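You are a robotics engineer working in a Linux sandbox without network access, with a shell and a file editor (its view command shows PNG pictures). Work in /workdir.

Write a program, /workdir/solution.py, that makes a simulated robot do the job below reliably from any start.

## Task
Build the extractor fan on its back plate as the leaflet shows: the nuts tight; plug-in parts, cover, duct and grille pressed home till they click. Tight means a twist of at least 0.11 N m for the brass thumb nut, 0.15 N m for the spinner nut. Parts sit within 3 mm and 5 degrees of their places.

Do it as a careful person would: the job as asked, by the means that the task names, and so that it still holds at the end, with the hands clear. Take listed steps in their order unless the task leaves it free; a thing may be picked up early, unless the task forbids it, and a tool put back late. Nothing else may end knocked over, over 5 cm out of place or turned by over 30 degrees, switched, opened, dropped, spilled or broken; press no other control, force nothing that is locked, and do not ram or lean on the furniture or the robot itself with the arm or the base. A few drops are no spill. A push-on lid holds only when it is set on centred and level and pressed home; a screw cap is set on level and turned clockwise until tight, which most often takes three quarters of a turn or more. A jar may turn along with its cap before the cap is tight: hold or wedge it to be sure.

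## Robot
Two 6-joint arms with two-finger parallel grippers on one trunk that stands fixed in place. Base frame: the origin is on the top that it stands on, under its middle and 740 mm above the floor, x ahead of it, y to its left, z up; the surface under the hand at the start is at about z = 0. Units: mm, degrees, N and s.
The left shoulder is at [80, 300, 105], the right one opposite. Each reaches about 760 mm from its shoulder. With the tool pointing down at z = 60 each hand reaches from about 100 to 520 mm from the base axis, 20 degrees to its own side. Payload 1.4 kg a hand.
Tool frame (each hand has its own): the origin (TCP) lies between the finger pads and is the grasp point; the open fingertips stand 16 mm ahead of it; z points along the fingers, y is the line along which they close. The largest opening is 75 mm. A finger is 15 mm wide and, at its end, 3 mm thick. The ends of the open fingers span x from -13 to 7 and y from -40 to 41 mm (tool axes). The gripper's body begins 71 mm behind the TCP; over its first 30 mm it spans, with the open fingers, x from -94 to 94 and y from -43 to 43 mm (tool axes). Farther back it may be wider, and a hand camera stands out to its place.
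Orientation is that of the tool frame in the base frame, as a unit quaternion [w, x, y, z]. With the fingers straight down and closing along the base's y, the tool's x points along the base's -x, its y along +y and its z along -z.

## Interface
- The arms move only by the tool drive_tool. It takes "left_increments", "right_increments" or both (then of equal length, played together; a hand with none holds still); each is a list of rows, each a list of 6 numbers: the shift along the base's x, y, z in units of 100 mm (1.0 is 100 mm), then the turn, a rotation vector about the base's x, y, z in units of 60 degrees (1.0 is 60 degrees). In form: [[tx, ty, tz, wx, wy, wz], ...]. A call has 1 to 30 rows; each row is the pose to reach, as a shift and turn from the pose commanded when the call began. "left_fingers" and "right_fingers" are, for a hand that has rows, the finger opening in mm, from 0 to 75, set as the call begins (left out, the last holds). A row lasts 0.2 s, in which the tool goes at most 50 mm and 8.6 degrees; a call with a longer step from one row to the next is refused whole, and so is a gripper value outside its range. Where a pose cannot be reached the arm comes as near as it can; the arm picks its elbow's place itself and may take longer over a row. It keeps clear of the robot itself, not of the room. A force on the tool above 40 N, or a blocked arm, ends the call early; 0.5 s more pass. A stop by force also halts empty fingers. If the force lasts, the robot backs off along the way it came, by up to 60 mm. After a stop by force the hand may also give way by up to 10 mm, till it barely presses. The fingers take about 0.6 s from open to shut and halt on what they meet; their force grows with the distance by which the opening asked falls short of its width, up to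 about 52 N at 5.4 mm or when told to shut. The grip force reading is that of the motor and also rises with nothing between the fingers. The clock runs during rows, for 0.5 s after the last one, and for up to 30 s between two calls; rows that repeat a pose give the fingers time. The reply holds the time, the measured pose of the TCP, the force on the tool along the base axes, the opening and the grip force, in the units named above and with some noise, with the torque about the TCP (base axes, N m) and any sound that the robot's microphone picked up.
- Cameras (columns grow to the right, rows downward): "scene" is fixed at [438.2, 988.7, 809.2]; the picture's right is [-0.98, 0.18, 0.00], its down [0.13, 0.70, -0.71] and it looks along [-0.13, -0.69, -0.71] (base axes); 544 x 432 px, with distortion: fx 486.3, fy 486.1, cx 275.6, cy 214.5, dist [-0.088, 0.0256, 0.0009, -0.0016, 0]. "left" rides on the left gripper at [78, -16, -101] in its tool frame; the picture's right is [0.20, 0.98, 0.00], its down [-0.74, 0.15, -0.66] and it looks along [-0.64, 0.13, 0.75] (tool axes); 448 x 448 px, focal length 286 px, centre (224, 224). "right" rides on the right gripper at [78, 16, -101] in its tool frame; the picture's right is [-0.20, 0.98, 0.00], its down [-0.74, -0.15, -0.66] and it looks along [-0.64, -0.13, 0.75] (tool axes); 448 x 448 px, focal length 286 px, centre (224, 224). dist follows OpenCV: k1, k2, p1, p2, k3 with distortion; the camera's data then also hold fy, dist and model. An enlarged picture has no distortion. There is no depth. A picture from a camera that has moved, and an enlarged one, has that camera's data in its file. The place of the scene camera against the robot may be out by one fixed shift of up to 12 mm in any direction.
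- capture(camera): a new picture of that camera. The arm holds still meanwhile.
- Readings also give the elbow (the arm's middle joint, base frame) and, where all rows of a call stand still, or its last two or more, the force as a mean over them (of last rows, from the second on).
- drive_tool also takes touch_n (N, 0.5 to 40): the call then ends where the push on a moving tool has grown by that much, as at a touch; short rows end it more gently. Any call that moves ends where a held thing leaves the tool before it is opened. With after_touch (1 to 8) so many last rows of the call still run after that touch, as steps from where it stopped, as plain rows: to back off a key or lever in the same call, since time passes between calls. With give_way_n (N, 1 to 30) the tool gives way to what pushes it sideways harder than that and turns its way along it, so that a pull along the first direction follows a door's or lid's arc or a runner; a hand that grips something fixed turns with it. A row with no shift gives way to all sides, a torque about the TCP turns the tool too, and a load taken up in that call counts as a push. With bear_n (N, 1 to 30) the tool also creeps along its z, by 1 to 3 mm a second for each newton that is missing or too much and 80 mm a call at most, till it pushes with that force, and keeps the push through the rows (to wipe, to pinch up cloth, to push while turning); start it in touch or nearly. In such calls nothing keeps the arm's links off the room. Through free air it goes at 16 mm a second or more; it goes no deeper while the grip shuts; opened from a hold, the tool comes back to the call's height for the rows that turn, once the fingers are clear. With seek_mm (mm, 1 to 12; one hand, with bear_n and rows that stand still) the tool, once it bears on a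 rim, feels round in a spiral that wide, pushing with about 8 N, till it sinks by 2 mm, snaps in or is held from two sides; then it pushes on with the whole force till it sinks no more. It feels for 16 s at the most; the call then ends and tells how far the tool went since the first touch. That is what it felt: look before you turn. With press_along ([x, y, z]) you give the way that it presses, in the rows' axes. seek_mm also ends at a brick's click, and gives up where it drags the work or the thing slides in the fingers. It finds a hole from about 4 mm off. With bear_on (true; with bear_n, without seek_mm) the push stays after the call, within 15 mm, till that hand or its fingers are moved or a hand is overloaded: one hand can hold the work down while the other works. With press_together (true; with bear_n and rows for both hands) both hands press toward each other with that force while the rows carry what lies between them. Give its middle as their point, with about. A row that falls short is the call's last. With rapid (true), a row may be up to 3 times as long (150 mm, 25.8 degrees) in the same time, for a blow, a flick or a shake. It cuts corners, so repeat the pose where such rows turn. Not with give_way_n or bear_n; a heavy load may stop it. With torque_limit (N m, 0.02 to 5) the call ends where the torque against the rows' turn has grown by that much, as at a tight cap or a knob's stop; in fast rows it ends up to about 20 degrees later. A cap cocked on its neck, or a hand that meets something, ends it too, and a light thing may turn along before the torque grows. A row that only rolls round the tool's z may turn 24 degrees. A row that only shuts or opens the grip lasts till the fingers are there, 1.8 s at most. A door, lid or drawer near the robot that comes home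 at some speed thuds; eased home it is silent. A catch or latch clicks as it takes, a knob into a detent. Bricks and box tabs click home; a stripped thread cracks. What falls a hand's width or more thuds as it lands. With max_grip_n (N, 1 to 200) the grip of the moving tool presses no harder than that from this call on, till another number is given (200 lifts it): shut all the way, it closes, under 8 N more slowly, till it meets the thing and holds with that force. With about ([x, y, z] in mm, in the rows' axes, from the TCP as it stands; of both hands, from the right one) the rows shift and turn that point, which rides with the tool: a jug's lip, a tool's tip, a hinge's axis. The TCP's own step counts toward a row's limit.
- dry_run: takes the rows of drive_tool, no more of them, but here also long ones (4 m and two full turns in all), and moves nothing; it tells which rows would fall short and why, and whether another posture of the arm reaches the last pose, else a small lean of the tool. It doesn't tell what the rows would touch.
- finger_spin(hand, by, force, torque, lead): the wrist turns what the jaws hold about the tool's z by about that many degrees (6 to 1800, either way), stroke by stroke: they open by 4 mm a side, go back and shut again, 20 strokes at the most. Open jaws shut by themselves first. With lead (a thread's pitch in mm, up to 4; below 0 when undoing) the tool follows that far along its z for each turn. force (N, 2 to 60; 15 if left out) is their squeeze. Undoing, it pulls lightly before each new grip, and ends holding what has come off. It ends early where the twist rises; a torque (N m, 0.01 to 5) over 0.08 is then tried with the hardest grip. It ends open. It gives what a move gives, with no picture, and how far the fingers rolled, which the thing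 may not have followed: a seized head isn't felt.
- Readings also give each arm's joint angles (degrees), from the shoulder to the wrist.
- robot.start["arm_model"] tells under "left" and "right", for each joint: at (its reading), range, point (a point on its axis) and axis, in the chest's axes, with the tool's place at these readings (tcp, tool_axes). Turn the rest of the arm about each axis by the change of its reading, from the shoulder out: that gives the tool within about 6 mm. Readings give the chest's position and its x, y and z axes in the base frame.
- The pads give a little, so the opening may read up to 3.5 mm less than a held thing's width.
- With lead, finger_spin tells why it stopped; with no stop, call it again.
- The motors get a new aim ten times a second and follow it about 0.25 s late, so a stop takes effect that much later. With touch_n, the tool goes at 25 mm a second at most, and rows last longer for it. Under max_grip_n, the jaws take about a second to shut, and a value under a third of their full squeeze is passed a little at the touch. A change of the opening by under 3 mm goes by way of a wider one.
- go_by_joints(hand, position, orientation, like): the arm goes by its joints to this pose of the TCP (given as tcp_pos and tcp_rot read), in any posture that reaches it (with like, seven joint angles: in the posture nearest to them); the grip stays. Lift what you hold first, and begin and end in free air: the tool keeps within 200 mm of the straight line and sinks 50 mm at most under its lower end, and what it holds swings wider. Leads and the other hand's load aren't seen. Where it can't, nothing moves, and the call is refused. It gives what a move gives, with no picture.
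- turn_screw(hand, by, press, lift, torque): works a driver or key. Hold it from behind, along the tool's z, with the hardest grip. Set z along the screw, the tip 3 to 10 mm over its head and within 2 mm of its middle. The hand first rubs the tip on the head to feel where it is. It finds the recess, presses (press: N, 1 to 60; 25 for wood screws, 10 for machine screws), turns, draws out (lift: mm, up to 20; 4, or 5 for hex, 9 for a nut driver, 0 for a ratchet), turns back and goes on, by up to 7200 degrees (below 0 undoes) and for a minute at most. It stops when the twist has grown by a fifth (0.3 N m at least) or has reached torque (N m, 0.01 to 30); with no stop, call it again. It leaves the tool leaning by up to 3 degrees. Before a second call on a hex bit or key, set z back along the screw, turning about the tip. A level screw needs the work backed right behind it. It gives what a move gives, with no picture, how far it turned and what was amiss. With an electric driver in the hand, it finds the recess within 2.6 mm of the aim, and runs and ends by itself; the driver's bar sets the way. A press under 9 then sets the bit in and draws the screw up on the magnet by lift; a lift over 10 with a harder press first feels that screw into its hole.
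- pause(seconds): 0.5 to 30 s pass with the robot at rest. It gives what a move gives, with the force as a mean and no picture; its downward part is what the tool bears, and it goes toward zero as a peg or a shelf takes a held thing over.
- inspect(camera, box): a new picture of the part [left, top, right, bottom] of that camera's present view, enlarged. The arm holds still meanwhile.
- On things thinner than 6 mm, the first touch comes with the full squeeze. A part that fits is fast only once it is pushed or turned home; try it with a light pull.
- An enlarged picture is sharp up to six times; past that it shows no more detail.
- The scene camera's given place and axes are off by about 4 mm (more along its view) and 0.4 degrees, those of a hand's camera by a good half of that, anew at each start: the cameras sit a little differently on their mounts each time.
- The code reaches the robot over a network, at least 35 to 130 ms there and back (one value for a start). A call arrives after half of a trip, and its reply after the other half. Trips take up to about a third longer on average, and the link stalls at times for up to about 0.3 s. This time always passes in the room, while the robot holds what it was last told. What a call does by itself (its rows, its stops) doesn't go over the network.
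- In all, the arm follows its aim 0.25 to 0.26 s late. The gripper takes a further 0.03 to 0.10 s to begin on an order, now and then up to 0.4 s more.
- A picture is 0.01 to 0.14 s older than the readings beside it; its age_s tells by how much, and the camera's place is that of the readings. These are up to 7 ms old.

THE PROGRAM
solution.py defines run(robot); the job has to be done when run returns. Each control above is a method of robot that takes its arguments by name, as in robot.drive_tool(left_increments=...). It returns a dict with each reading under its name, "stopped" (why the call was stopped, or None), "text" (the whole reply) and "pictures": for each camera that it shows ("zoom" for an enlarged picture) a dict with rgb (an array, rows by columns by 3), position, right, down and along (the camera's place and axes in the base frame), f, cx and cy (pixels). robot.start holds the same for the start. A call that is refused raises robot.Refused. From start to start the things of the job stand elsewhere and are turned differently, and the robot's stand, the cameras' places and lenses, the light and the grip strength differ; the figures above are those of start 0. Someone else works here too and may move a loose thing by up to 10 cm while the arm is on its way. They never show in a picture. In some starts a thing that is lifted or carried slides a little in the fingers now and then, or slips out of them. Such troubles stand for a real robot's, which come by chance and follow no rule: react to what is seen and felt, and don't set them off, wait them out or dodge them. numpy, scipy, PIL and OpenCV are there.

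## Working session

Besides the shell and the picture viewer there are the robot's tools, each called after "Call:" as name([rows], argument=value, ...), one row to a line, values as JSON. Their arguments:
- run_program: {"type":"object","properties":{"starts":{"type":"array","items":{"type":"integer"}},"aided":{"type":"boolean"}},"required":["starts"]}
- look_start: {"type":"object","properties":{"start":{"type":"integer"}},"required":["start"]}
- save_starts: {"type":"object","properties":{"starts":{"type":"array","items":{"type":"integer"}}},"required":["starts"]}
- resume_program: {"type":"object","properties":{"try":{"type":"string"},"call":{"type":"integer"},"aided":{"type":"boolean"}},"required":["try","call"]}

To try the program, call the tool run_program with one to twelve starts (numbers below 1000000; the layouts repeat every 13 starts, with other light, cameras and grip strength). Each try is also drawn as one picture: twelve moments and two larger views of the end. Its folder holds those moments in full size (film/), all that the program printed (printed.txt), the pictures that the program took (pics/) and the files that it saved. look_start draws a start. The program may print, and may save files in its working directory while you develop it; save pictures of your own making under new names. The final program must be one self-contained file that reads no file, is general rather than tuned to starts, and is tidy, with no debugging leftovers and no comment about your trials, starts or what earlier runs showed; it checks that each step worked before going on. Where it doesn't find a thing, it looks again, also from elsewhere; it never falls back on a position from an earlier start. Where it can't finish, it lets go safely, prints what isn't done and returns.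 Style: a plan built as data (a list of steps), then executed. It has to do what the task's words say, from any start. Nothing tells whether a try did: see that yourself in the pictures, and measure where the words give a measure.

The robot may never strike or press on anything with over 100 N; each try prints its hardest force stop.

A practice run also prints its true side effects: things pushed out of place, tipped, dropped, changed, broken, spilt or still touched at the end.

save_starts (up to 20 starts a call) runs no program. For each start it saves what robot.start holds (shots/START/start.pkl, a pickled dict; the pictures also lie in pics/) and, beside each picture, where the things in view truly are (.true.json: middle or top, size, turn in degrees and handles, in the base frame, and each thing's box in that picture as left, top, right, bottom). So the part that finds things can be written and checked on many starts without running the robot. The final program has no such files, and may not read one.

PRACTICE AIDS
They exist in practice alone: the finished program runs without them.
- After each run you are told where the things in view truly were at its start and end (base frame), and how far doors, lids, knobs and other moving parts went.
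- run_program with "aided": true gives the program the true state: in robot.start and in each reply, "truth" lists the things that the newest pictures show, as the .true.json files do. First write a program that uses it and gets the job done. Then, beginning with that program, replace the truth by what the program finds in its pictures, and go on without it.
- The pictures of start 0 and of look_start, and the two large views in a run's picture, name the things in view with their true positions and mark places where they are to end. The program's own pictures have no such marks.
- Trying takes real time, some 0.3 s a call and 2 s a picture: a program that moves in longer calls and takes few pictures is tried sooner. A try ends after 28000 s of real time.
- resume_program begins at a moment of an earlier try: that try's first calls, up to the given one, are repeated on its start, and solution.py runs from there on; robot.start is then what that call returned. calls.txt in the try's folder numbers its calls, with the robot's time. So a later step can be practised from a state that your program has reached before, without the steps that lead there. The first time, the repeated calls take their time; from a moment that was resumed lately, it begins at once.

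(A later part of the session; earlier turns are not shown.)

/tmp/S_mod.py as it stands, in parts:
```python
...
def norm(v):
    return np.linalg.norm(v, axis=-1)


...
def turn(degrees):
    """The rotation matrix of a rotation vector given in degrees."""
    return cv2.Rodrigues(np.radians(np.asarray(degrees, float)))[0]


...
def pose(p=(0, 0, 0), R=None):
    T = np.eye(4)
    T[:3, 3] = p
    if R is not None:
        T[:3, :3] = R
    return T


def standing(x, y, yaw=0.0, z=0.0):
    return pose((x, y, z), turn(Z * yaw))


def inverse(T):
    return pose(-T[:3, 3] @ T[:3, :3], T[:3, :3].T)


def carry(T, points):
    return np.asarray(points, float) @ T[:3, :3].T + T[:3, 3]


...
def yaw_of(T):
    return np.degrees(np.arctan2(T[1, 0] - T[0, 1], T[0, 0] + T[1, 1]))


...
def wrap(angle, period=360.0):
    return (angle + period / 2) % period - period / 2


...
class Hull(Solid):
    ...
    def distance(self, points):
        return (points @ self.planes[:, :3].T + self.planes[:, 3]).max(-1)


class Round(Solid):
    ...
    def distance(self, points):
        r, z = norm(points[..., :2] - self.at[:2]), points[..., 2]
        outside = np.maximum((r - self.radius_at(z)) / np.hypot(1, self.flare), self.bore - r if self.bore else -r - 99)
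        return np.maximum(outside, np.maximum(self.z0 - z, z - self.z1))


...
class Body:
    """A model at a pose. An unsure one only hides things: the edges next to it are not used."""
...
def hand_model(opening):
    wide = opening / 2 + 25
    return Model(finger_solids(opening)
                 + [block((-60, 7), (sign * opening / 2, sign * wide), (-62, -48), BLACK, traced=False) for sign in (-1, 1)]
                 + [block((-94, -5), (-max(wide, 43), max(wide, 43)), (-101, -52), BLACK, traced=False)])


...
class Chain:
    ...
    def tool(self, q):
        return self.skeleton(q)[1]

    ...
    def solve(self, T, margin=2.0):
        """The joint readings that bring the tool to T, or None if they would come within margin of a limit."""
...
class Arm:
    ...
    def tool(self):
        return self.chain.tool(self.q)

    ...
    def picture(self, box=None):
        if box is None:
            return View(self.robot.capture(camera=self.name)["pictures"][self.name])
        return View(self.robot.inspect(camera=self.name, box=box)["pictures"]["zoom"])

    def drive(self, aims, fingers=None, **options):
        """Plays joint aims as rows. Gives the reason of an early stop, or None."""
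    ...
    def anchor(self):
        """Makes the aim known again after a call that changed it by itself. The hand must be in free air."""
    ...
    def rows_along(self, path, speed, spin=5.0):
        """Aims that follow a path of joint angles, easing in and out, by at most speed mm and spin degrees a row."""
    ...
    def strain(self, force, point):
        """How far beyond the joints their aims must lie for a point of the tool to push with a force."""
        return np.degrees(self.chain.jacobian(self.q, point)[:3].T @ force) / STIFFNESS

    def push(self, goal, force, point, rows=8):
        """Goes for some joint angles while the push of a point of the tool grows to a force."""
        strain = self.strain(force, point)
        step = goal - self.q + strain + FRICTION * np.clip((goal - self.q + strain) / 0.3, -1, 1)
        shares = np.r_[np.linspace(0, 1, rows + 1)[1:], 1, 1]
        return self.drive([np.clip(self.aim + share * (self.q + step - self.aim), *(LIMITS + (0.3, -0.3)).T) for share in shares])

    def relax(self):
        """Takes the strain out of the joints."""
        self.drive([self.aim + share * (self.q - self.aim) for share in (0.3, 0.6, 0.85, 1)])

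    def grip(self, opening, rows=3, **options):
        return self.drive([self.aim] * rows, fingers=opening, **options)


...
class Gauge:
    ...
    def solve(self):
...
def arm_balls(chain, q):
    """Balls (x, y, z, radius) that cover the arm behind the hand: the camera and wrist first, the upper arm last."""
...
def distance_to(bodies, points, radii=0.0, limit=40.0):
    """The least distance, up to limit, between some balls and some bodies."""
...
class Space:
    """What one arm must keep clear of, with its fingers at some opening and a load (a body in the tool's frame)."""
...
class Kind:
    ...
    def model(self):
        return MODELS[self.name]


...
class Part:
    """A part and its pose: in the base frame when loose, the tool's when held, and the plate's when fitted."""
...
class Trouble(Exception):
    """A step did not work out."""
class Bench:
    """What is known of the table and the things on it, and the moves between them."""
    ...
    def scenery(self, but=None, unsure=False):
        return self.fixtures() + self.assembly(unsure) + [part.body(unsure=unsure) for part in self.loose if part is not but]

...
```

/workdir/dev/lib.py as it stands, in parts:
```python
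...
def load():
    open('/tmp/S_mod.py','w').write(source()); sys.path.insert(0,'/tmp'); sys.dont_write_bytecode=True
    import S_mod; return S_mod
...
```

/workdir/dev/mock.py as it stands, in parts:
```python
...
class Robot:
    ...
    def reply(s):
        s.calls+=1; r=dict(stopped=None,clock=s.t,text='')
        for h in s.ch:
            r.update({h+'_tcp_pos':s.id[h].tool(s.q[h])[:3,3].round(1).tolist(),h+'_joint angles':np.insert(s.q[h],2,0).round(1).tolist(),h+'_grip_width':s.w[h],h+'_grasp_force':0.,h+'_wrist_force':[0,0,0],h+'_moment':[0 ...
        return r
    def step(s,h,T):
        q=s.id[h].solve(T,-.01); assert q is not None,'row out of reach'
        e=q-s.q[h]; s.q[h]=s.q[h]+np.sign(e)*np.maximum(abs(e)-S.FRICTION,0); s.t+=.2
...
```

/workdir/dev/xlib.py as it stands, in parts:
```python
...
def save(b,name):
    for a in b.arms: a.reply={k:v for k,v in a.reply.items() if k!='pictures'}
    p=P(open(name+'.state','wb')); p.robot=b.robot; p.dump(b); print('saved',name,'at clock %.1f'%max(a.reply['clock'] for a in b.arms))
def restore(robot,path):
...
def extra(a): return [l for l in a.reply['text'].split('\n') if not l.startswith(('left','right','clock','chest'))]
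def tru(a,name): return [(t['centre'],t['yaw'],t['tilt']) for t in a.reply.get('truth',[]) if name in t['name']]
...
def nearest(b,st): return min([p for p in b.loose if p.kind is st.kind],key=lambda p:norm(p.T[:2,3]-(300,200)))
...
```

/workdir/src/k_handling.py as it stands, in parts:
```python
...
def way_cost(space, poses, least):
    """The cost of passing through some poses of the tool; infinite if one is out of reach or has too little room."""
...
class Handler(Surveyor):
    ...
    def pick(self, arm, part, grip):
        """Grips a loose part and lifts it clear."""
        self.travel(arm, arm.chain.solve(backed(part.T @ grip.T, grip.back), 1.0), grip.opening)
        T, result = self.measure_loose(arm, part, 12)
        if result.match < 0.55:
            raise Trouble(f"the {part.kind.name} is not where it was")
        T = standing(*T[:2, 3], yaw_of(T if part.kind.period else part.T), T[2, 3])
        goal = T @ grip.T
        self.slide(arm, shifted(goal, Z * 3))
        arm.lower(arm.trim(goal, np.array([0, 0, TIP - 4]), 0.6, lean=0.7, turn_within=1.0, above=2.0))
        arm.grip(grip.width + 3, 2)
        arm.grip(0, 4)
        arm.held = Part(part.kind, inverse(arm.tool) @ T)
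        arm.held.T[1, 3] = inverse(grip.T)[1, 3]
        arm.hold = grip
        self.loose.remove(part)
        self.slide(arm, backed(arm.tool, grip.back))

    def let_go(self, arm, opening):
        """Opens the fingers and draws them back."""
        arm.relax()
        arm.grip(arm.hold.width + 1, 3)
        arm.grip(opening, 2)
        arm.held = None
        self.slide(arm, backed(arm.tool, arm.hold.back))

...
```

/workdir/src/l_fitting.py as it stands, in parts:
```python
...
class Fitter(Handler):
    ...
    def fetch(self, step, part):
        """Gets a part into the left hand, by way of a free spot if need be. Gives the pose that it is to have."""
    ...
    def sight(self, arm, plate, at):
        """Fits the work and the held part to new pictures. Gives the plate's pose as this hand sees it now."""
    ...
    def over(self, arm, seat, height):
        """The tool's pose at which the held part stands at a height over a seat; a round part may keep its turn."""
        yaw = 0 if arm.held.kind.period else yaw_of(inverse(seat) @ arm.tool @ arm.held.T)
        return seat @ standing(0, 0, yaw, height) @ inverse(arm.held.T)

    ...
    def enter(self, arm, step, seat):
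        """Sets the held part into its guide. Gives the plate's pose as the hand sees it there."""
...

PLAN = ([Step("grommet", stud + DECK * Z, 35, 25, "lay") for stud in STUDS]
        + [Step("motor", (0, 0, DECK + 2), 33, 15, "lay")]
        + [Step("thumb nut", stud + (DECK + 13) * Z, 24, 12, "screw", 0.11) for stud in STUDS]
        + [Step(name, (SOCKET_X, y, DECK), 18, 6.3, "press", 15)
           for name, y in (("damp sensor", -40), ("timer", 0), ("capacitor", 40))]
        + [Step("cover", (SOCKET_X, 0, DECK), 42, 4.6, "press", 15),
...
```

```bash
cd /workdir && cat runs/023_start4/calls.txt | tail -3 | tr '\n' ';'; cat > solution.py <<'E'
import sys; sys.path.insert(0,'/workdir/dev')
from xlib import *
def run(robot):
    b=restore(robot,'/workdir/runs/023_start4/snug.state'); L,R=b.arms; st=PLAN[4]
    seat,G,y0,a,e,h=pickle.load(open('/workdir/runs/023_start4/arc.pkl','rb')); h=0
    T=lambda y,h:seat@standing(0,0,y,h)@G
    def arc(y1,y2):
        n=int(abs(y2-y1)/2)+2; return [L.chain.solve(T(y0+y,0)) for y in np.linspace(y1,y2,n)]
    def state(tag):
        rel=inverse(seat)@L.tool@inverse(G); t=[t for t in L.reply['truth'] if 'thumb' in t['name'] and t['centre'][2]>20][0]
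        dq=(L.chain.solve(T(yaw_of(rel)-.5,0))-L.chain.solve(T(yaw_of(rel)+.5,0)))
        lag=L.aim-L.q; tw=(STIFFNESS*lag)@dq/1000; fr=(STIFFNESS*FRICTION)@abs(dq)/1000
        print(tag,rel[:3,3].round(1),'%.1f'%wrap(yaw_of(rel)-y0),'nut',t['yaw'],'Mz',L.reply['left_moment'][2],'lag',lag.round(1),'tw %.2f fr %.2f'%(tw,fr),'w',L.opening,L.reply['left_grasp_force'],L.reply['stopped'] or '',*extra(L)); return t['yaw']
    def go(y1,y2,**o):
        p=arc(y1,y2); rows=L.rows_along(p,30,7.3); L.drive([L.aim]*2+rows+[rows[-1]]*2,**o)
    go(a,60); L.picture()
    for f in (0,10,15,22,30,200):
        go(60,20) if f==0 else None
        if f: L.grip(0,7,max_grip_n=f)
        y=20
        for k in range(4 if f in(0,10) else 6):
            go(y,y-5); y-=5
            if k>0: state('f%d %d'%(f,y))
        L.relax(); L.grip(27,3); go(y,24); go(24,20)
    L.picture()
E
```

```text
291 576.3 s drive_tool;292 578.7 s drive_tool;293 579.0 s capture;
```

Call:
resume_program(try="023_start4", call=292, aided=true)

```text
start 4: the program ran to its end; ended at 710 s after 66 calls; force stops 0; side effects: none; picture: runs/024_start4/film.png
truly, at the start (base frame, mm): motor grommet middle [271.0, 340.0, 5.0], turned 106.0 degrees; motor grommet middle [439.0, 341.0, 5.0], turned 10.0 degrees; motor grommet middle [379.0, 416.0, 5.0], turned 18.0 degrees; fan motor middle [120.0, -8.0, 39.0], turned 154.0 degrees; impeller middle [459.0, -1.0, 15.0], turned 180.0 degrees; brass thumb nut middle [278.0, -38.0, 11.0], turned 77.0 degrees; brass thumb nut middle [280.0, -176.0, 11.0], turned 101.0 degrees; brass thumb nut middle [101.0, 134.0, 11.0], turned -10.0 degrees; spinner nut middle [345.0, -160.0, 10.0], turned 105.0 degrees; motor capacitor middle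 [280.0, 68.0, 16.0], turned 81.0 degrees; timer module middle [517.0, 86.0, 15.0], turned -21.0 degrees; damp sensor middle [633.0, -142.0, 13.0], turned -95.0 degrees; wiring cover middle [452.0, -134.0, 21.0], turned -93.0 degrees; fan duct middle [488.0, 490.0, 46.0], turned -9.0 degrees; fan grille middle [219.0, 571.0, 12.0], turned 62.0 degrees; fan leaflet middle [711.0, 186.0, 133.0], turned -89.0 degrees
truly, at the end (base frame, mm): motor grommet middle [423.0, 220.0, 23.0], turned 90.0 degrees; motor grommet middle [358.0, 258.0, 23.0], turned -50.0 degrees; fan motor middle [391.0, 220.0, 59.0], turned -90.0 degrees; impeller middle [459.0, -1.0, 15.0], turned 180.0 degrees; brass thumb nut middle [278.0, -38.0, 11.0], turned 77.0 degrees; brass thumb nut middle [280.0, -176.0, 11.0], turned 101.0 degrees; brass thumb nut middle [424.0, 220.0, 42.0], turned -5.0 degrees; spinner nut middle [345.0, -160.0, 10.0], turned 105.0 degrees; motor capacitor middle [280.0, 68.0, 16.0], turned 81.0 degrees; timer module middle [517.0, 86.0, 15.0], turned -21.0 degrees; damp sensor middle [633.0, -142.0, 13.0], turned -95.0 degrees; wiring cover middle [452.0, -134.0, 21.0], turned -93.0 degrees; fan duct middle [488.0, 490.0, 46.0], turned -9.0 degrees; fan grille middle [219.0, 571.0, 12.0], turned 62.0 degrees; fan leaflet middle [711.0, 186.0, 133.0], turned -89.0 degrees
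5.0 Mz 0.06 lag [ 0.3  1.1 -1.   0.7  0.1 -0.4] tw 0.23 fr 0.25 w 15.5 10.4 
f10 5 [ 0.8 -0.5 -1. ] 5.4 nut 15.0 Mz 0.11 lag [ 0.4  0.8 -0.7  0.3 -0.1 -1. ] tw 0.26 fr 0.21 w 15.2 8.8 
f10 0 [ 0.9 -0.1 -0.7] 0.7 nut 15.0 Mz 0.14 lag [ 0.4  0.1 -0.3  0.1  0.  -1.2] tw 0.26 fr 0.16 w 15.3 9.6 
f15 10 [ 0.7 -1.4 -2.3] 10.3 nut 15.0 Mz 0.05 lag [ 0.3  0.8 -0.9  0.6 -0.1 -0.9] tw 0.29 fr 0.25 w 15.7 11.9 
f15 5 [ 0.9 -0.6 -2.3] 5.6 nut 15.0 Mz 0.04 lag [ 0.3  0.8 -1.   0.6 -0.2 -1.2] tw 0.30 fr 0.21 w 15.3 10.8 
f15 0 [ 0.9 -0.3 -2.1] 1.0 nut 15.0 Mz 0.17 lag [ 0.4  0.1 -0.6  0.4 -0.1 -1.5] tw 0.31 fr 0.17 w 15.3 10.2 
f15 -5 [ 1.1  0.2 -1.8] -4.3 nut 14.0 Mz 0.17 lag [ 0.4 -0.6  0.3  0.1 -0.1 -1.3] tw 0.27 fr 0.17 w 15.6 12.7 
f15 -10 [ 1.2  0.9 -1.7] -9.2 nut 14.0 Mz 0.15 lag [ 0.4 -1.4  0.8 -0.1 -0.1 -1.4] tw 0.36 fr 0.22 w 15.9 14.1 
f22 10 [ 0.8 -0.9 -1. ] 10.2 nut 14.0 Mz 0.09 lag [ 0.3  1.  -0.9  0.7 -0.1 -0.8] tw 0.29 fr 0.25 w 15.6 17.6 
f22 5 [ 0.6 -0.5 -1. ] 5.6 nut 14.0 Mz 0.15 lag [ 0.4  1.  -1.   0.6 -0.1 -1.2] tw 0.32 fr 0.21 w 14.9 20.9 
f22 0 [ 1.   0.  -0.8] 1.2 nut 13.0 Mz 0.24 lag [ 0.5  0.3 -0.6  0.4  0.  -1.6] tw 0.34 fr 0.17 w 14.9 20.4 
f22 -5 [ 1.2  0.4 -0.7] -3.2 nut 11.0 Mz 0.27 lag [ 0.5 -0.4  0.2  0.3  0.  -2.2] tw 0.43 fr 0.16 w 14.9 20.8 
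f22 -10 [ 1.5  0.9 -0.5] -8.4 nut 10.0 Mz 0.22 lag [ 0.5 -1.1  0.7 -0.   0.  -2.1] tw 0.46 fr 0.21 w 15.2 22.2 
f30 10 [ 1.  -1.8 -0.9] 10.5 nut 9.0 Mz 0.12 lag [ 0.4  1.  -0.9  0.5  0.1 -1.1] tw 0.34 fr 0.25 w 15.6 26.6 
f30 5 [ 0.7 -1.  -1.1] 5.2 nut 9.0 Mz 0.07 lag [ 0.3  0.9 -0.8  0.3 -0.1 -0.8] tw 0.23 fr 0.20 w 15.3 27.8 
f30 0 [ 0.7 -0.8 -0.8] 0.6 nut 9.0 Mz 0.12 lag [ 0.4  0.1 -0.3  0.  -0.1 -1.1] tw 0.24 fr 0.16 w 14.9 26.4 
f30 -5 [ 1.  -0.1 -0.7] -3.6 nut 9.0 Mz 0.21 lag [ 0.5 -0.6  0.4 -0.1  0.  -1.8] tw 0.37 fr 0.17 w 14.8 26.2 
f30 -10 [ 1.3  0.6 -0.2] -8.1 nut 7.0 Mz 0.39 lag [ 0.5 -1.3  1.  -0.4  0.  -2.3] tw 0.51 fr 0.21 w 14.9 26.7 
f200 10 [ 0.8 -1.5 -0.9] 12.8 nut 0.0 Mz 0.48 lag [ 0.6  1.1 -1.   0.6  0.  -3.1] tw 0.73 fr 0.27 w 15.6 57.1 
f200 5 [ 0.7 -1.5 -0.9] 8.1 nut -3.0 Mz 0.47 lag [ 0.7  0.9 -0.8  0.1  0.  -3.4] tw 0.71 fr 0.23 w 15.6 56.6 
f200 0 [ 0.5 -2.  -0.6] 2.6 nut -4.0 Mz 0.44 lag [ 0.6  0.2 -0.4 -0.2  0.  -2.9] tw 0.56 fr 0.18 w 15.6 57.0 
f200 -5 [ 0.8 -0.7 -0.3] -2.8 nut -5.0 Mz 0.35 lag [ 0.6 -0.5  0.4 -0.2  0.  -2.5] tw 0.49 fr 0.16 w 15.3 57.0 
f200 -10 [ 0.7 -0.4 -0.2] -8.5 nut -5.0 Mz 0.28 lag [ 0.5 -1.2  0.8 -0.5 -0.1 -2. ] tw 0.46 fr 0.21 w 15.2 57.5
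```

```bash
cd /workdir && head -4 runs/024_start4/printed.txt; tail -4 runs/024_start4/calls.txt | tr '\n' ';'
python - <<'E'
s=open('src/l_fitting.py').read()
new='''
    def screw(self, arm, step, seat, plate):
        """Turns the held nut down, stroke by stroke, with a grip so light that the fingers slip once it is tight."""
        axis, opening = plate @ seat, arm.hold.width + 12
        here, rise = inverse(axis) @ arm.tool, self.height(arm, axis)
        space = Space(arm, self.scenery(), arm_balls(self.right.chain, self.right.q), opening)

        def tool_at(yaw, height):
            return axis @ pose(Z * (here[2, 3] - rise + height), turn(Z * (yaw_of(here @ pose(R=DOWN)) + yaw)) @ DOWN)

        def last_free(way):
            return next(yaw for yaw in range(0, 300 * way, 4 * way)
                        if way_cost(space, [tool_at(yaw + 4 * way, h) for h in (0, rise)], 3.0) == np.inf)

        def stroke(start, end, height, fingers, wait, **options):
            count = int(abs(end - start) / 4) + 2
            path = [arm.chain.solve(tool_at(yaw, height), 0) for yaw in np.linspace(start, end, count)]
            rows = [q + arm.strain(-1.5 * Z * (fingers == 0), np.zeros(3)) for q in arm.rows_along(path, 50, 15)]
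            rest = arm.aim + arm.q * 0
            if arm.drive([path[0]] * wait + rows + [rows[-1] if fingers == 0 else path[-1]], fingers, rapid=True, **options):
                raise Trouble(f"the hand was stopped while turning the {step.name}")

        first, last = last_free(1), last_free(-1)
        start, turned, squeeze = 0, 0, 25
        print('range', first, last, rise)
        while turned < 11 * 360:
            turned += start - last
            height = max(0, rise - turned / 360)
            stroke(start, last, height, 0, 5, max_grip_n=squeeze)
            twist = (STIFFNESS * (arm.side_sign * (arm.aim - arm.q) - FRICTION))[5] / 1000
            self.debug_stroke(arm, axis, turned, twist)
            arm.relax()
            if twist > 1.8 * step.effort:
                return
            if turned > 360 * (rise + 0.5):
                squeeze = min(squeeze + 6, 45)
            stroke(last, first, height, opening, 3)
            start = first
        raise Trouble(f"the {step.name} does not get tight")
'''
new=new.replace("arm.side_sign * (arm.aim - arm.q)","abs(arm.aim - arm.q)").replace("            rest = arm.aim + arm.q * 0\n","")
s=s.replace("\n\nPLAN = (",new+"\n\nPLAN = (")
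open('src/l_fitting.py','w').write(s)
s=open('src/k_handling.py').read()
s=s.replace("arm.grip(0, 4)","arm.grip(0, 4, max_grip_n=200)")
open('src/k_handling.py','w').write(s)
E
cat >> dev/xlib.py <<'E'
def _stroke(b,a,axis,turned,twist):
    t=[t for t in a.reply.get('truth',[]) if 'nut' in t['name'] and norm(np.array(t['centre'][:2])-axis[:2,3])<8]
    print('  stroke %.0fs'%a.reply['clock'],turned,(inverse(axis)@a.tool)[:3,3].round(1),t and (t[0]['centre'][2],t[0]['yaw']),'tw %.2f'%twist,'Mz',a.reply['left_moment'][2],a.reply['left_grasp_force'],*extra(a))
Bench.debug_stroke=_stroke
E
cat > solution.py <<'E'
import sys; sys.path.insert(0,'/workdir/dev')
from xlib import *
def run(robot):
    b=restore(robot,'/workdir/runs/023_start4/snug.state'); L,R=b.arms; st=PLAN[4]; L.aim_known=False; L.anchor()
    b.let_go(L,27); b.fitted.append(Part(st.kind,st.seat))
    for n,st in list(enumerate(PLAN))[5:8]:
        seat=b.fetch(st,nearest(b,st)); print(st.name,'clock',L.reply['clock'],'w',L.opening); save(b,f'held{n}')
        plate=b.enter(L,st,seat)
        if n==7: break
        b.screw(L,st,seat,plate)
        b.let_go(L,L.hold.width+10); b.fitted.append(Part(st.kind,seat)); save(b,f'done{n}')
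    save(b,'in7')
    for f in (5,8,11,14,18,22,26):
        L.push(L.chain.solve(b.over(L,plate@seat,0),0),-f*Z,L.held.T[:3,3],4); plate=b.sight(L,plate,seat[:3,3]); b.debug('f%d'%f,L,plate,seat)
        if extra(L): break
    print(tru(L,'sensor'))
    b.let_go(L,L.hold.width+8); b.fitted.append(Part(st.kind,seat)); save(b,f'done{n}'); L.picture()
E
```

```text
f0 10 [ 0.5 -1.1 -0.1] 10.0 nut 15.0 Mz 0.03 lag [ 0.3  1.2 -0.9  0.6 -0.1 -0.6] tw 0.26 fr 0.25 w 27.0 0.0 
f0 5 [ 0.6 -0.3 -0. ] 4.9 nut 15.0 Mz 0.03 lag [ 0.3  1.  -0.7  0.3 -0.1 -0.5] tw 0.18 fr 0.20 w 27.0 0.0 
f0 0 [0.9 0.  0.2] 0.1 nut 15.0 Mz 0.09 lag [ 0.3  0.4 -0.4  0.2 -0.1 -0.8] tw 0.17 fr 0.16 w 27.0 0.1 
f10 10 [ 1.  -1.3 -1. ] 9.8 nut 15.0 Mz 0.06 lag [ 0.3  1.1 -1.   0.7  0.1 -0.4] tw 0.23 fr 0.25 w 15.5 10.4 
355 704.7 s drive_tool;356 707.5 s drive_tool;357 709.5 s drive_tool;358 709.6 s capture;
```

Call:
resume_program(try="023_start4", call=292, aided=true)

```text
start 4: the program crashed; ended at 942 s after 159 calls; force stops 0; side effects: xf nut1 is still touched; picture: runs/025_start4/film.png
truly, at the start (base frame, mm): motor grommet middle [271.0, 340.0, 5.0], turned 106.0 degrees; motor grommet middle [439.0, 341.0, 5.0], turned 10.0 degrees; motor grommet middle [379.0, 416.0, 5.0], turned 18.0 degrees; fan motor middle [120.0, -8.0, 39.0], turned 154.0 degrees; impeller middle [459.0, -1.0, 15.0], turned 180.0 degrees; brass thumb nut middle [278.0, -38.0, 11.0], turned 77.0 degrees; brass thumb nut middle [280.0, -176.0, 11.0], turned 101.0 degrees; brass thumb nut middle [101.0, 134.0, 11.0], turned -10.0 degrees; spinner nut middle [345.0, -160.0, 10.0], turned 105.0 degrees; motor capacitor middle [280.0, 68.0, 16.0], turned 81.0 degrees; timer module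 middle [517.0, 86.0, 15.0], turned -21.0 degrees; damp sensor middle [633.0, -142.0, 13.0], turned -95.0 degrees; wiring cover middle [452.0, -134.0, 21.0], turned -93.0 degrees; fan duct middle [488.0, 490.0, 46.0], turned -9.0 degrees; fan grille middle [219.0, 571.0, 12.0], turned 62.0 degrees; fan leaflet middle [711.0, 186.0, 133.0], turned -89.0 degrees
truly, at the end (base frame, mm): motor grommet middle [358.0, 258.0, 23.0], turned -50.0 degrees; motor grommet middle [357.0, 182.0, 23.0], turned 127.0 degrees; fan motor middle [392.0, 220.0, 59.0], turned -90.0 degrees; impeller middle [459.0, -1.0, 15.0], turned 180.0 degrees; brass thumb nut middle [358.0, 258.0, 48.0], turned 125.0 degrees; brass thumb nut middle [358.0, 182.0, 44.0], turned -64.0 degrees; brass thumb nut middle [424.0, 220.0, 42.0], turned 20.0 degrees; spinner nut middle [345.0, -160.0, 10.0], turned 105.0 degrees; motor capacitor middle [280.0, 68.0, 16.0], turned 81.0 degrees; timer module middle [517.0, 86.0, 15.0], turned -21.0 degrees; damp sensor middle [633.0, -142.0, 13.0], turned -95.0 degrees; wiring cover middle [452.0, -134.0, 21.0], turned -93.0 degrees; fan duct middle [488.0, 490.0, 46.0], turned -9.0 degrees; fan grille middle [219.0, 571.0, 12.0], turned 62.0 degrees; fan leaflet middle [711.0, 186.0, 133.0], turned -89.0 degrees
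.  33.3] (48.0, 116.0) tw 0.74 Mz 0.9 24.0
saved done5 at clock 654.5
thumb nut clock 703.2 w 14.7
saved held6 at clock 703.2
 3   715s lowered  m 0.72 0.71 hand [-0.69 -0.14 26.97] rel [ 1.01 -0.26  6.91] lean [-0.8 -0.1] yaw 0.1 F [-2.6, 1.1, 0.1]
 4   718s pushed   m 0.74 0.71 hand [-0.76 -0.17 26.99] rel [ 0.98 -0.23  6.85] lean [-0.8 -0.2] yaw 0.0 F [3.8, -1.4, 7.4]
range 56 -116 6.847448949085646
  stroke 724s 116 [-1.5 -2.6 34.2] (48.0, 62.0) tw 0.15 Mz 0.07 24.8
  stroke 735s 288 [-7.3  6.7 31.5] (47.0, -41.0) tw 0.05 Mz 0.02 41.9
  stroke 746s 460 [-7.2  6.6 31.1] (47.0, -130.0) tw 0.02 Mz 0.04 38.8
  stroke 757s 632 [-6.8  7.3 31.2] (47.0, -178.0) tw 0.03 Mz 0.04 43.2
  stroke 768s 804 [-7.5  6.4 30.4] (47.0, 94.0) tw 0.07 Mz 0.03 43.7
  stroke 779s 976 [-7.8  6.8 30.4] (47.0, 45.0) tw 0.05 Mz 0.04 5.3
  stroke 790s 1148 [-8.   6.4 30.1] (46.0, -43.0) tw 0.01 Mz 0.05 44.4
  stroke 801s 1320 [-7.4  7.1 29.5] (46.0, -90.0) tw 0.07 Mz 0.04 42.7
  stroke 812s 1492 [-7.3  7.5 29.2] (46.0, -179.0) tw 0.08 Mz 0.04 36.1
  stroke 823s 1664 [-8.2  6.5 28.3] (46.0, 93.0) tw 0.05 Mz 0.01 43.9
  stroke 835s 1836 [-7.7  6.9 27.7] (46.0, 48.0) tw 0.05 Mz 0.0 7.4
  stroke 846s 2008 [-8.   6.9 27.2] (45.0, -2.0) tw 0.03 Mz 0.05 41.1
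  stroke 857s 2180 [-8.2  6.7 27.2] (45.0, -85.0) tw 0.06 Mz 0.05 37.7
  stroke 868s 2352 [-8.6  5.8 26.9] (45.0, -113.0) tw 0.05 Mz 0.07 41.9
  stroke 879s 2524 [-7.8  7.  26.6] (45.0, -178.0) tw 0.07 Mz 0.05 43.6
  stroke 890s 2696 [-8.9  6.  26.8] (45.0, 159.0) tw 0.01 Mz 0.06 4.8
  stroke 901s 2868 [-8.2  6.5 26.6] (45.0, 114.0) tw 0.07 Mz 0.06 14.6
  stroke 912s 3040 [-8.   7.5 26.2] (45.0, 44.0) tw 0.01 Mz 0.07 0.0
  stroke 923s 3212 [-9.   6.  26.9] (45.0, 26.0) tw 0.05 Mz 0.12 0.1
  stroke 934s 3384 [-7.7  7.2 26.7] (44.0, -47.0) tw 0.06 Mz 0.01 1.6
Traceback (most recent call last):
  File "solution.py", line 10, in run
    b.screw(L,st,seat,plate)
    ~~~~~~~^^^^^^^^^^^^^^^^^
  File "/tmp/S_mod.py", line 1495, in screw
    stroke(start, last, height, 0, 5, max_grip_n=squeeze)
    ~~~~~~^^^^^^^^^^^^^^^^^^^^^^^^^^^^^^^^^^^^^^^^^^^^^^^
  File "/tmp/S_mod.py", line 1487, in stroke
    raise Trouble(f"the hand was stopped while turning the {step.name}")
S_mod.Trouble: the hand was stopped while turning the thumb nut
```

```bash
cd /workdir && head -12 runs/025_start4/printed.txt; cat runs/025_start4/calls.txt | awk '$2>625 && $2<745' | tr '\n' ';'
```

```text
thumb nut clock 617.7 w 16.0
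saved held5 at clock 617.7
 1   640s lowered  m 0.70 0.65 hand [ 0.33 -0.21 25.76] rel [0.52 0.63 7.33] lean [-0.5 -0.5] yaw -0.3 F [-3.5, 0.5, -0.1]
 2   643s pushed   m 0.70 0.66 hand [ 0.16 -0.12 25.98] rel [0.44 0.44 7.08] lean [-0.5 -0.5] yaw -0.3 F [5.2, -0.8, 8.9]
range 104 -40 7.084509601240008
  stroke 647s 40 [ 0.3  1.  33.3] (48.0, 116.0) tw 0.74 Mz 0.9 24.0
saved done5 at clock 654.5
thumb nut clock 703.2 w 14.7
saved held6 at clock 703.2
 3   715s lowered  m 0.72 0.71 hand [-0.69 -0.14 26.97] rel [ 1.01 -0.26  6.91] lean [-0.8 -0.1] yaw 0.1 F [-2.6, 1.1, 0.1]
 4   718s pushed   m 0.74 0.71 hand [-0.76 -0.17 26.99] rel [ 0.98 -0.23  6.85] lean [-0.8 -0.2] yaw 0.0 F [3.8, -1.4, 7.4]
range 56 -116 6.847448949085646
322 625.9 s drive_tool;323 626.0 s capture;324 626.1 s inspect;325 627.4 s drive_tool;326 628.4 s drive_tool;327 629.4 s drive_tool;328 630.5 s drive_tool;329 631.5 s drive_tool;330 632.5 s drive_tool;331 633.5 s drive_tool;332 633.6 s capture;333 633.7 s inspect;334 635.1 s drive_tool;335 636.1 s drive_tool;336 637.1 s drive_tool;337 638.1 s drive_tool;338 640.0 s drive_tool;339 640.1 s capture;340 640.2 s inspect;341 643.2 s drive_tool;342 643.3 s capture;343 643.4 s inspect;344 647.4 s drive_tool;345 648.8 s drive_tool;346 650.2 s drive_tool;347 651.5 s drive_tool;348 652.5 s drive_tool;349 654.5 s drive_tool;350 657.7 s drive_tool;351 660.7 s drive_tool;352 660.8 s inspect;353 662.9 s drive_tool;354 663.9 s drive_tool;355 665.0 s drive_tool;356 666.2 s drive_tool;357 667.8 s drive_tool;358 669.8 s drive_tool;359 674.4 s drive_tool;360 676.4 s drive_tool;361 677.5 s drive_tool;362 678.9 s drive_tool;363 680.1 s drive_tool;364 681.3 s drive_tool;365 683.3 s drive_tool;366 688.2 s drive_tool;367 693.4 s drive_tool;368 693.5 s inspect;369 695.6 s drive_tool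;370 696.6 s drive_tool;371 697.6 s drive_tool;372 699.6 s drive_tool;373 701.2 s drive_tool;374 703.2 s drive_tool;375 707.5 s drive_tool;376 707.6 s capture;377 707.8 s inspect;378 710.0 s drive_tool;379 710.1 s capture;380 710.2 s inspect;381 711.6 s drive_tool;382 712.6 s drive_tool;383 712.7 s capture;384 712.8 s inspect;385 715.0 s drive_tool;386 715.1 s capture;387 715.2 s inspect;388 718.3 s drive_tool;389 718.4 s capture;390 718.5 s inspect;391 723.7 s drive_tool;392 725.1 s drive_tool;393 729.2 s drive_tool;394 734.7 s drive_tool;395 736.1 s drive_tool;396 740.2 s drive_tool;
```

View /workdir/runs/025_start4/film.png

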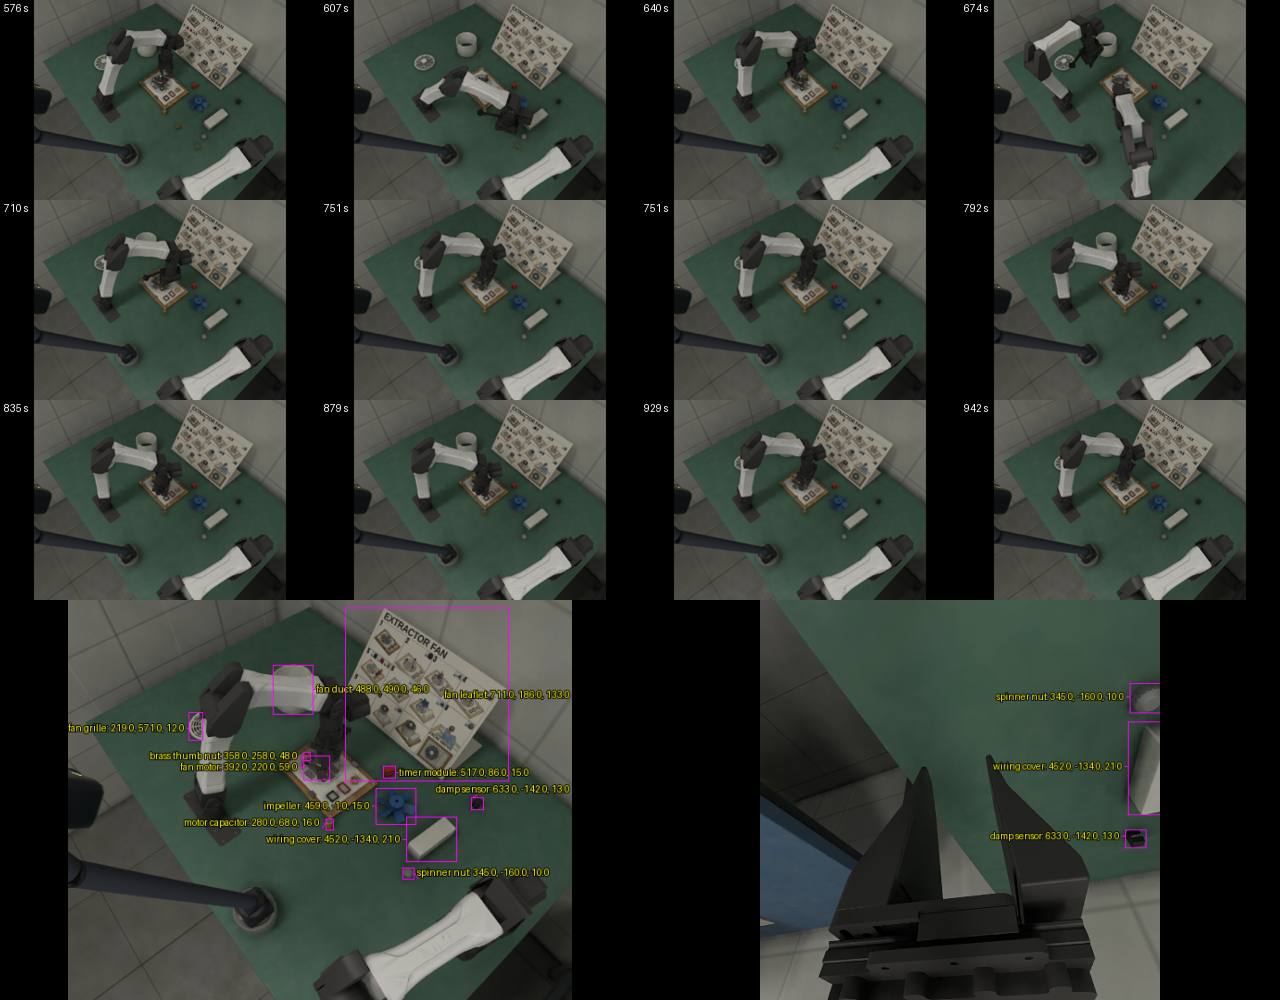

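```bash
cd /workdir && cat > dev/t21.py <<'E'
import sys; sys.path.insert(0,'/workdir/dev')
from xlib import *
d=pickle.load(open('/workdir/runs/025_start4/d02.pkl','rb')); T=d['tool']; print(T, d['seat'][:3,3])
shaft=Body(MODELS['motor'],pose((0,0,20)))
for a in range(0,-70,-4):
    A=pose(T[:3,3],turn(Z*a)@T[:3,:3]); print(a,'shaft top in tool',carry(inverse(A),(0,0,98)),[round(distance_to([shaft],carry(A,hand_model(w).cloud)),1) for w in(16,29)],[round(hand_model(w).distance(carry(inverse(A)@shaft.T,shaft.model.cloud)).min(),1) for w in(16,29)])
print(len(hand_model(16).cloud),hand_model(16).reach)
E
python dev/t21.py
```

```text
[[  0.2   -0.98  -0.01 -37.92]
 [ -0.98  -0.2   -0.   -22.35]
 [  0.     0.01  -1.    64.07]
 [  0.     0.     0.     1.  ]] [-38.11 -22.    31.  ]
0 shaft top in tool [-14.02 -41.43 -34.3 ] [np.float64(10.7), np.float64(5.7)] [np.float64(11.2), np.float64(4.8)]
-4 shaft top in tool [-16.89 -40.34 -34.3 ] [np.float64(10.2), np.float64(5.7)] [np.float64(10.5), np.float64(4.4)]
-8 shaft top in tool [-19.68 -39.05 -34.3 ] [np.float64(9.5), np.float64(5.2)] [np.float64(9.6), np.float64(4.7)]
-12 shaft top in tool [-22.38 -37.58 -34.29] [np.float64(9.0), np.float64(4.9)] [np.float64(8.6), np.float64(4.1)]
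-16 shaft top in tool [-24.96 -35.92 -34.29] [np.float64(8.6), np.float64(4.7)] [np.float64(7.6), np.float64(3.4)]
-20 shaft top in tool [-27.42 -34.08 -34.28] [np.float64(8.2), np.float64(4.6)] [np.float64(8.1), np.float64(4.3)]
-24 shaft top in tool [-29.75 -32.07 -34.28] [np.float64(8.0), np.float64(4.7)] [np.float64(8.2), np.float64(3.8)]
-28 shaft top in tool [-31.93 -29.91 -34.27] [np.float64(7.9), np.float64(4.9)] [np.float64(7.3), np.float64(4.8)]
-32 shaft top in tool [-33.96 -27.6  -34.25] [np.float64(7.9), np.float64(5.3)] [np.float64(7.0), np.float64(3.4)]
-36 shaft top in tool [-35.82 -25.16 -34.24] [np.float64(8.0), np.float64(5.8)] [np.float64(7.6), np.float64(1.7)]
-40 shaft top in tool [-37.51 -22.59 -34.23] [np.float64(7.5), np.float64(4.3)] [np.float64(5.9), np.float64(-0.1)]
-44 shaft top in tool [-39.01 -19.91 -34.21] [np.float64(6.4), np.float64(2.1)] [np.float64(4.0), np.float64(-2.1)]
-48 shaft top in tool [-40.32 -17.13 -34.19] [np.float64(3.4), np.float64(-0.8)] [np.float64(1.9), np.float64(-0.3)]
-52 shaft top in tool [-41.44 -14.27 -34.18] [np.float64(0.4), np.float64(-3.0)] [np.float64(-0.3), np.float64(-1.4)]
-56 shaft top in tool [-42.35 -11.34 -34.16] [np.float64(-2.5), np.float64(-0.7)] [np.float64(-0.5), np.float64(0.4)]
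-60 shaft top in tool [-43.06  -8.35 -34.14] [np.float64(-2.6), np.float64(2.3)] [np.float64(0.1), np.float64(3.2)]
-64 shaft top in tool [-43.55  -5.31 -34.11] [np.float64(-0.7), np.float64(5.3)] [np.float64(-0.4), np.float64(6.1)]
-68 shaft top in tool [-43.83  -2.26 -34.09] [np.float64(1.8), np.float64(8.3)] [np.float64(2.5), np.float64(9.0)]
690 88.43924468243722
```

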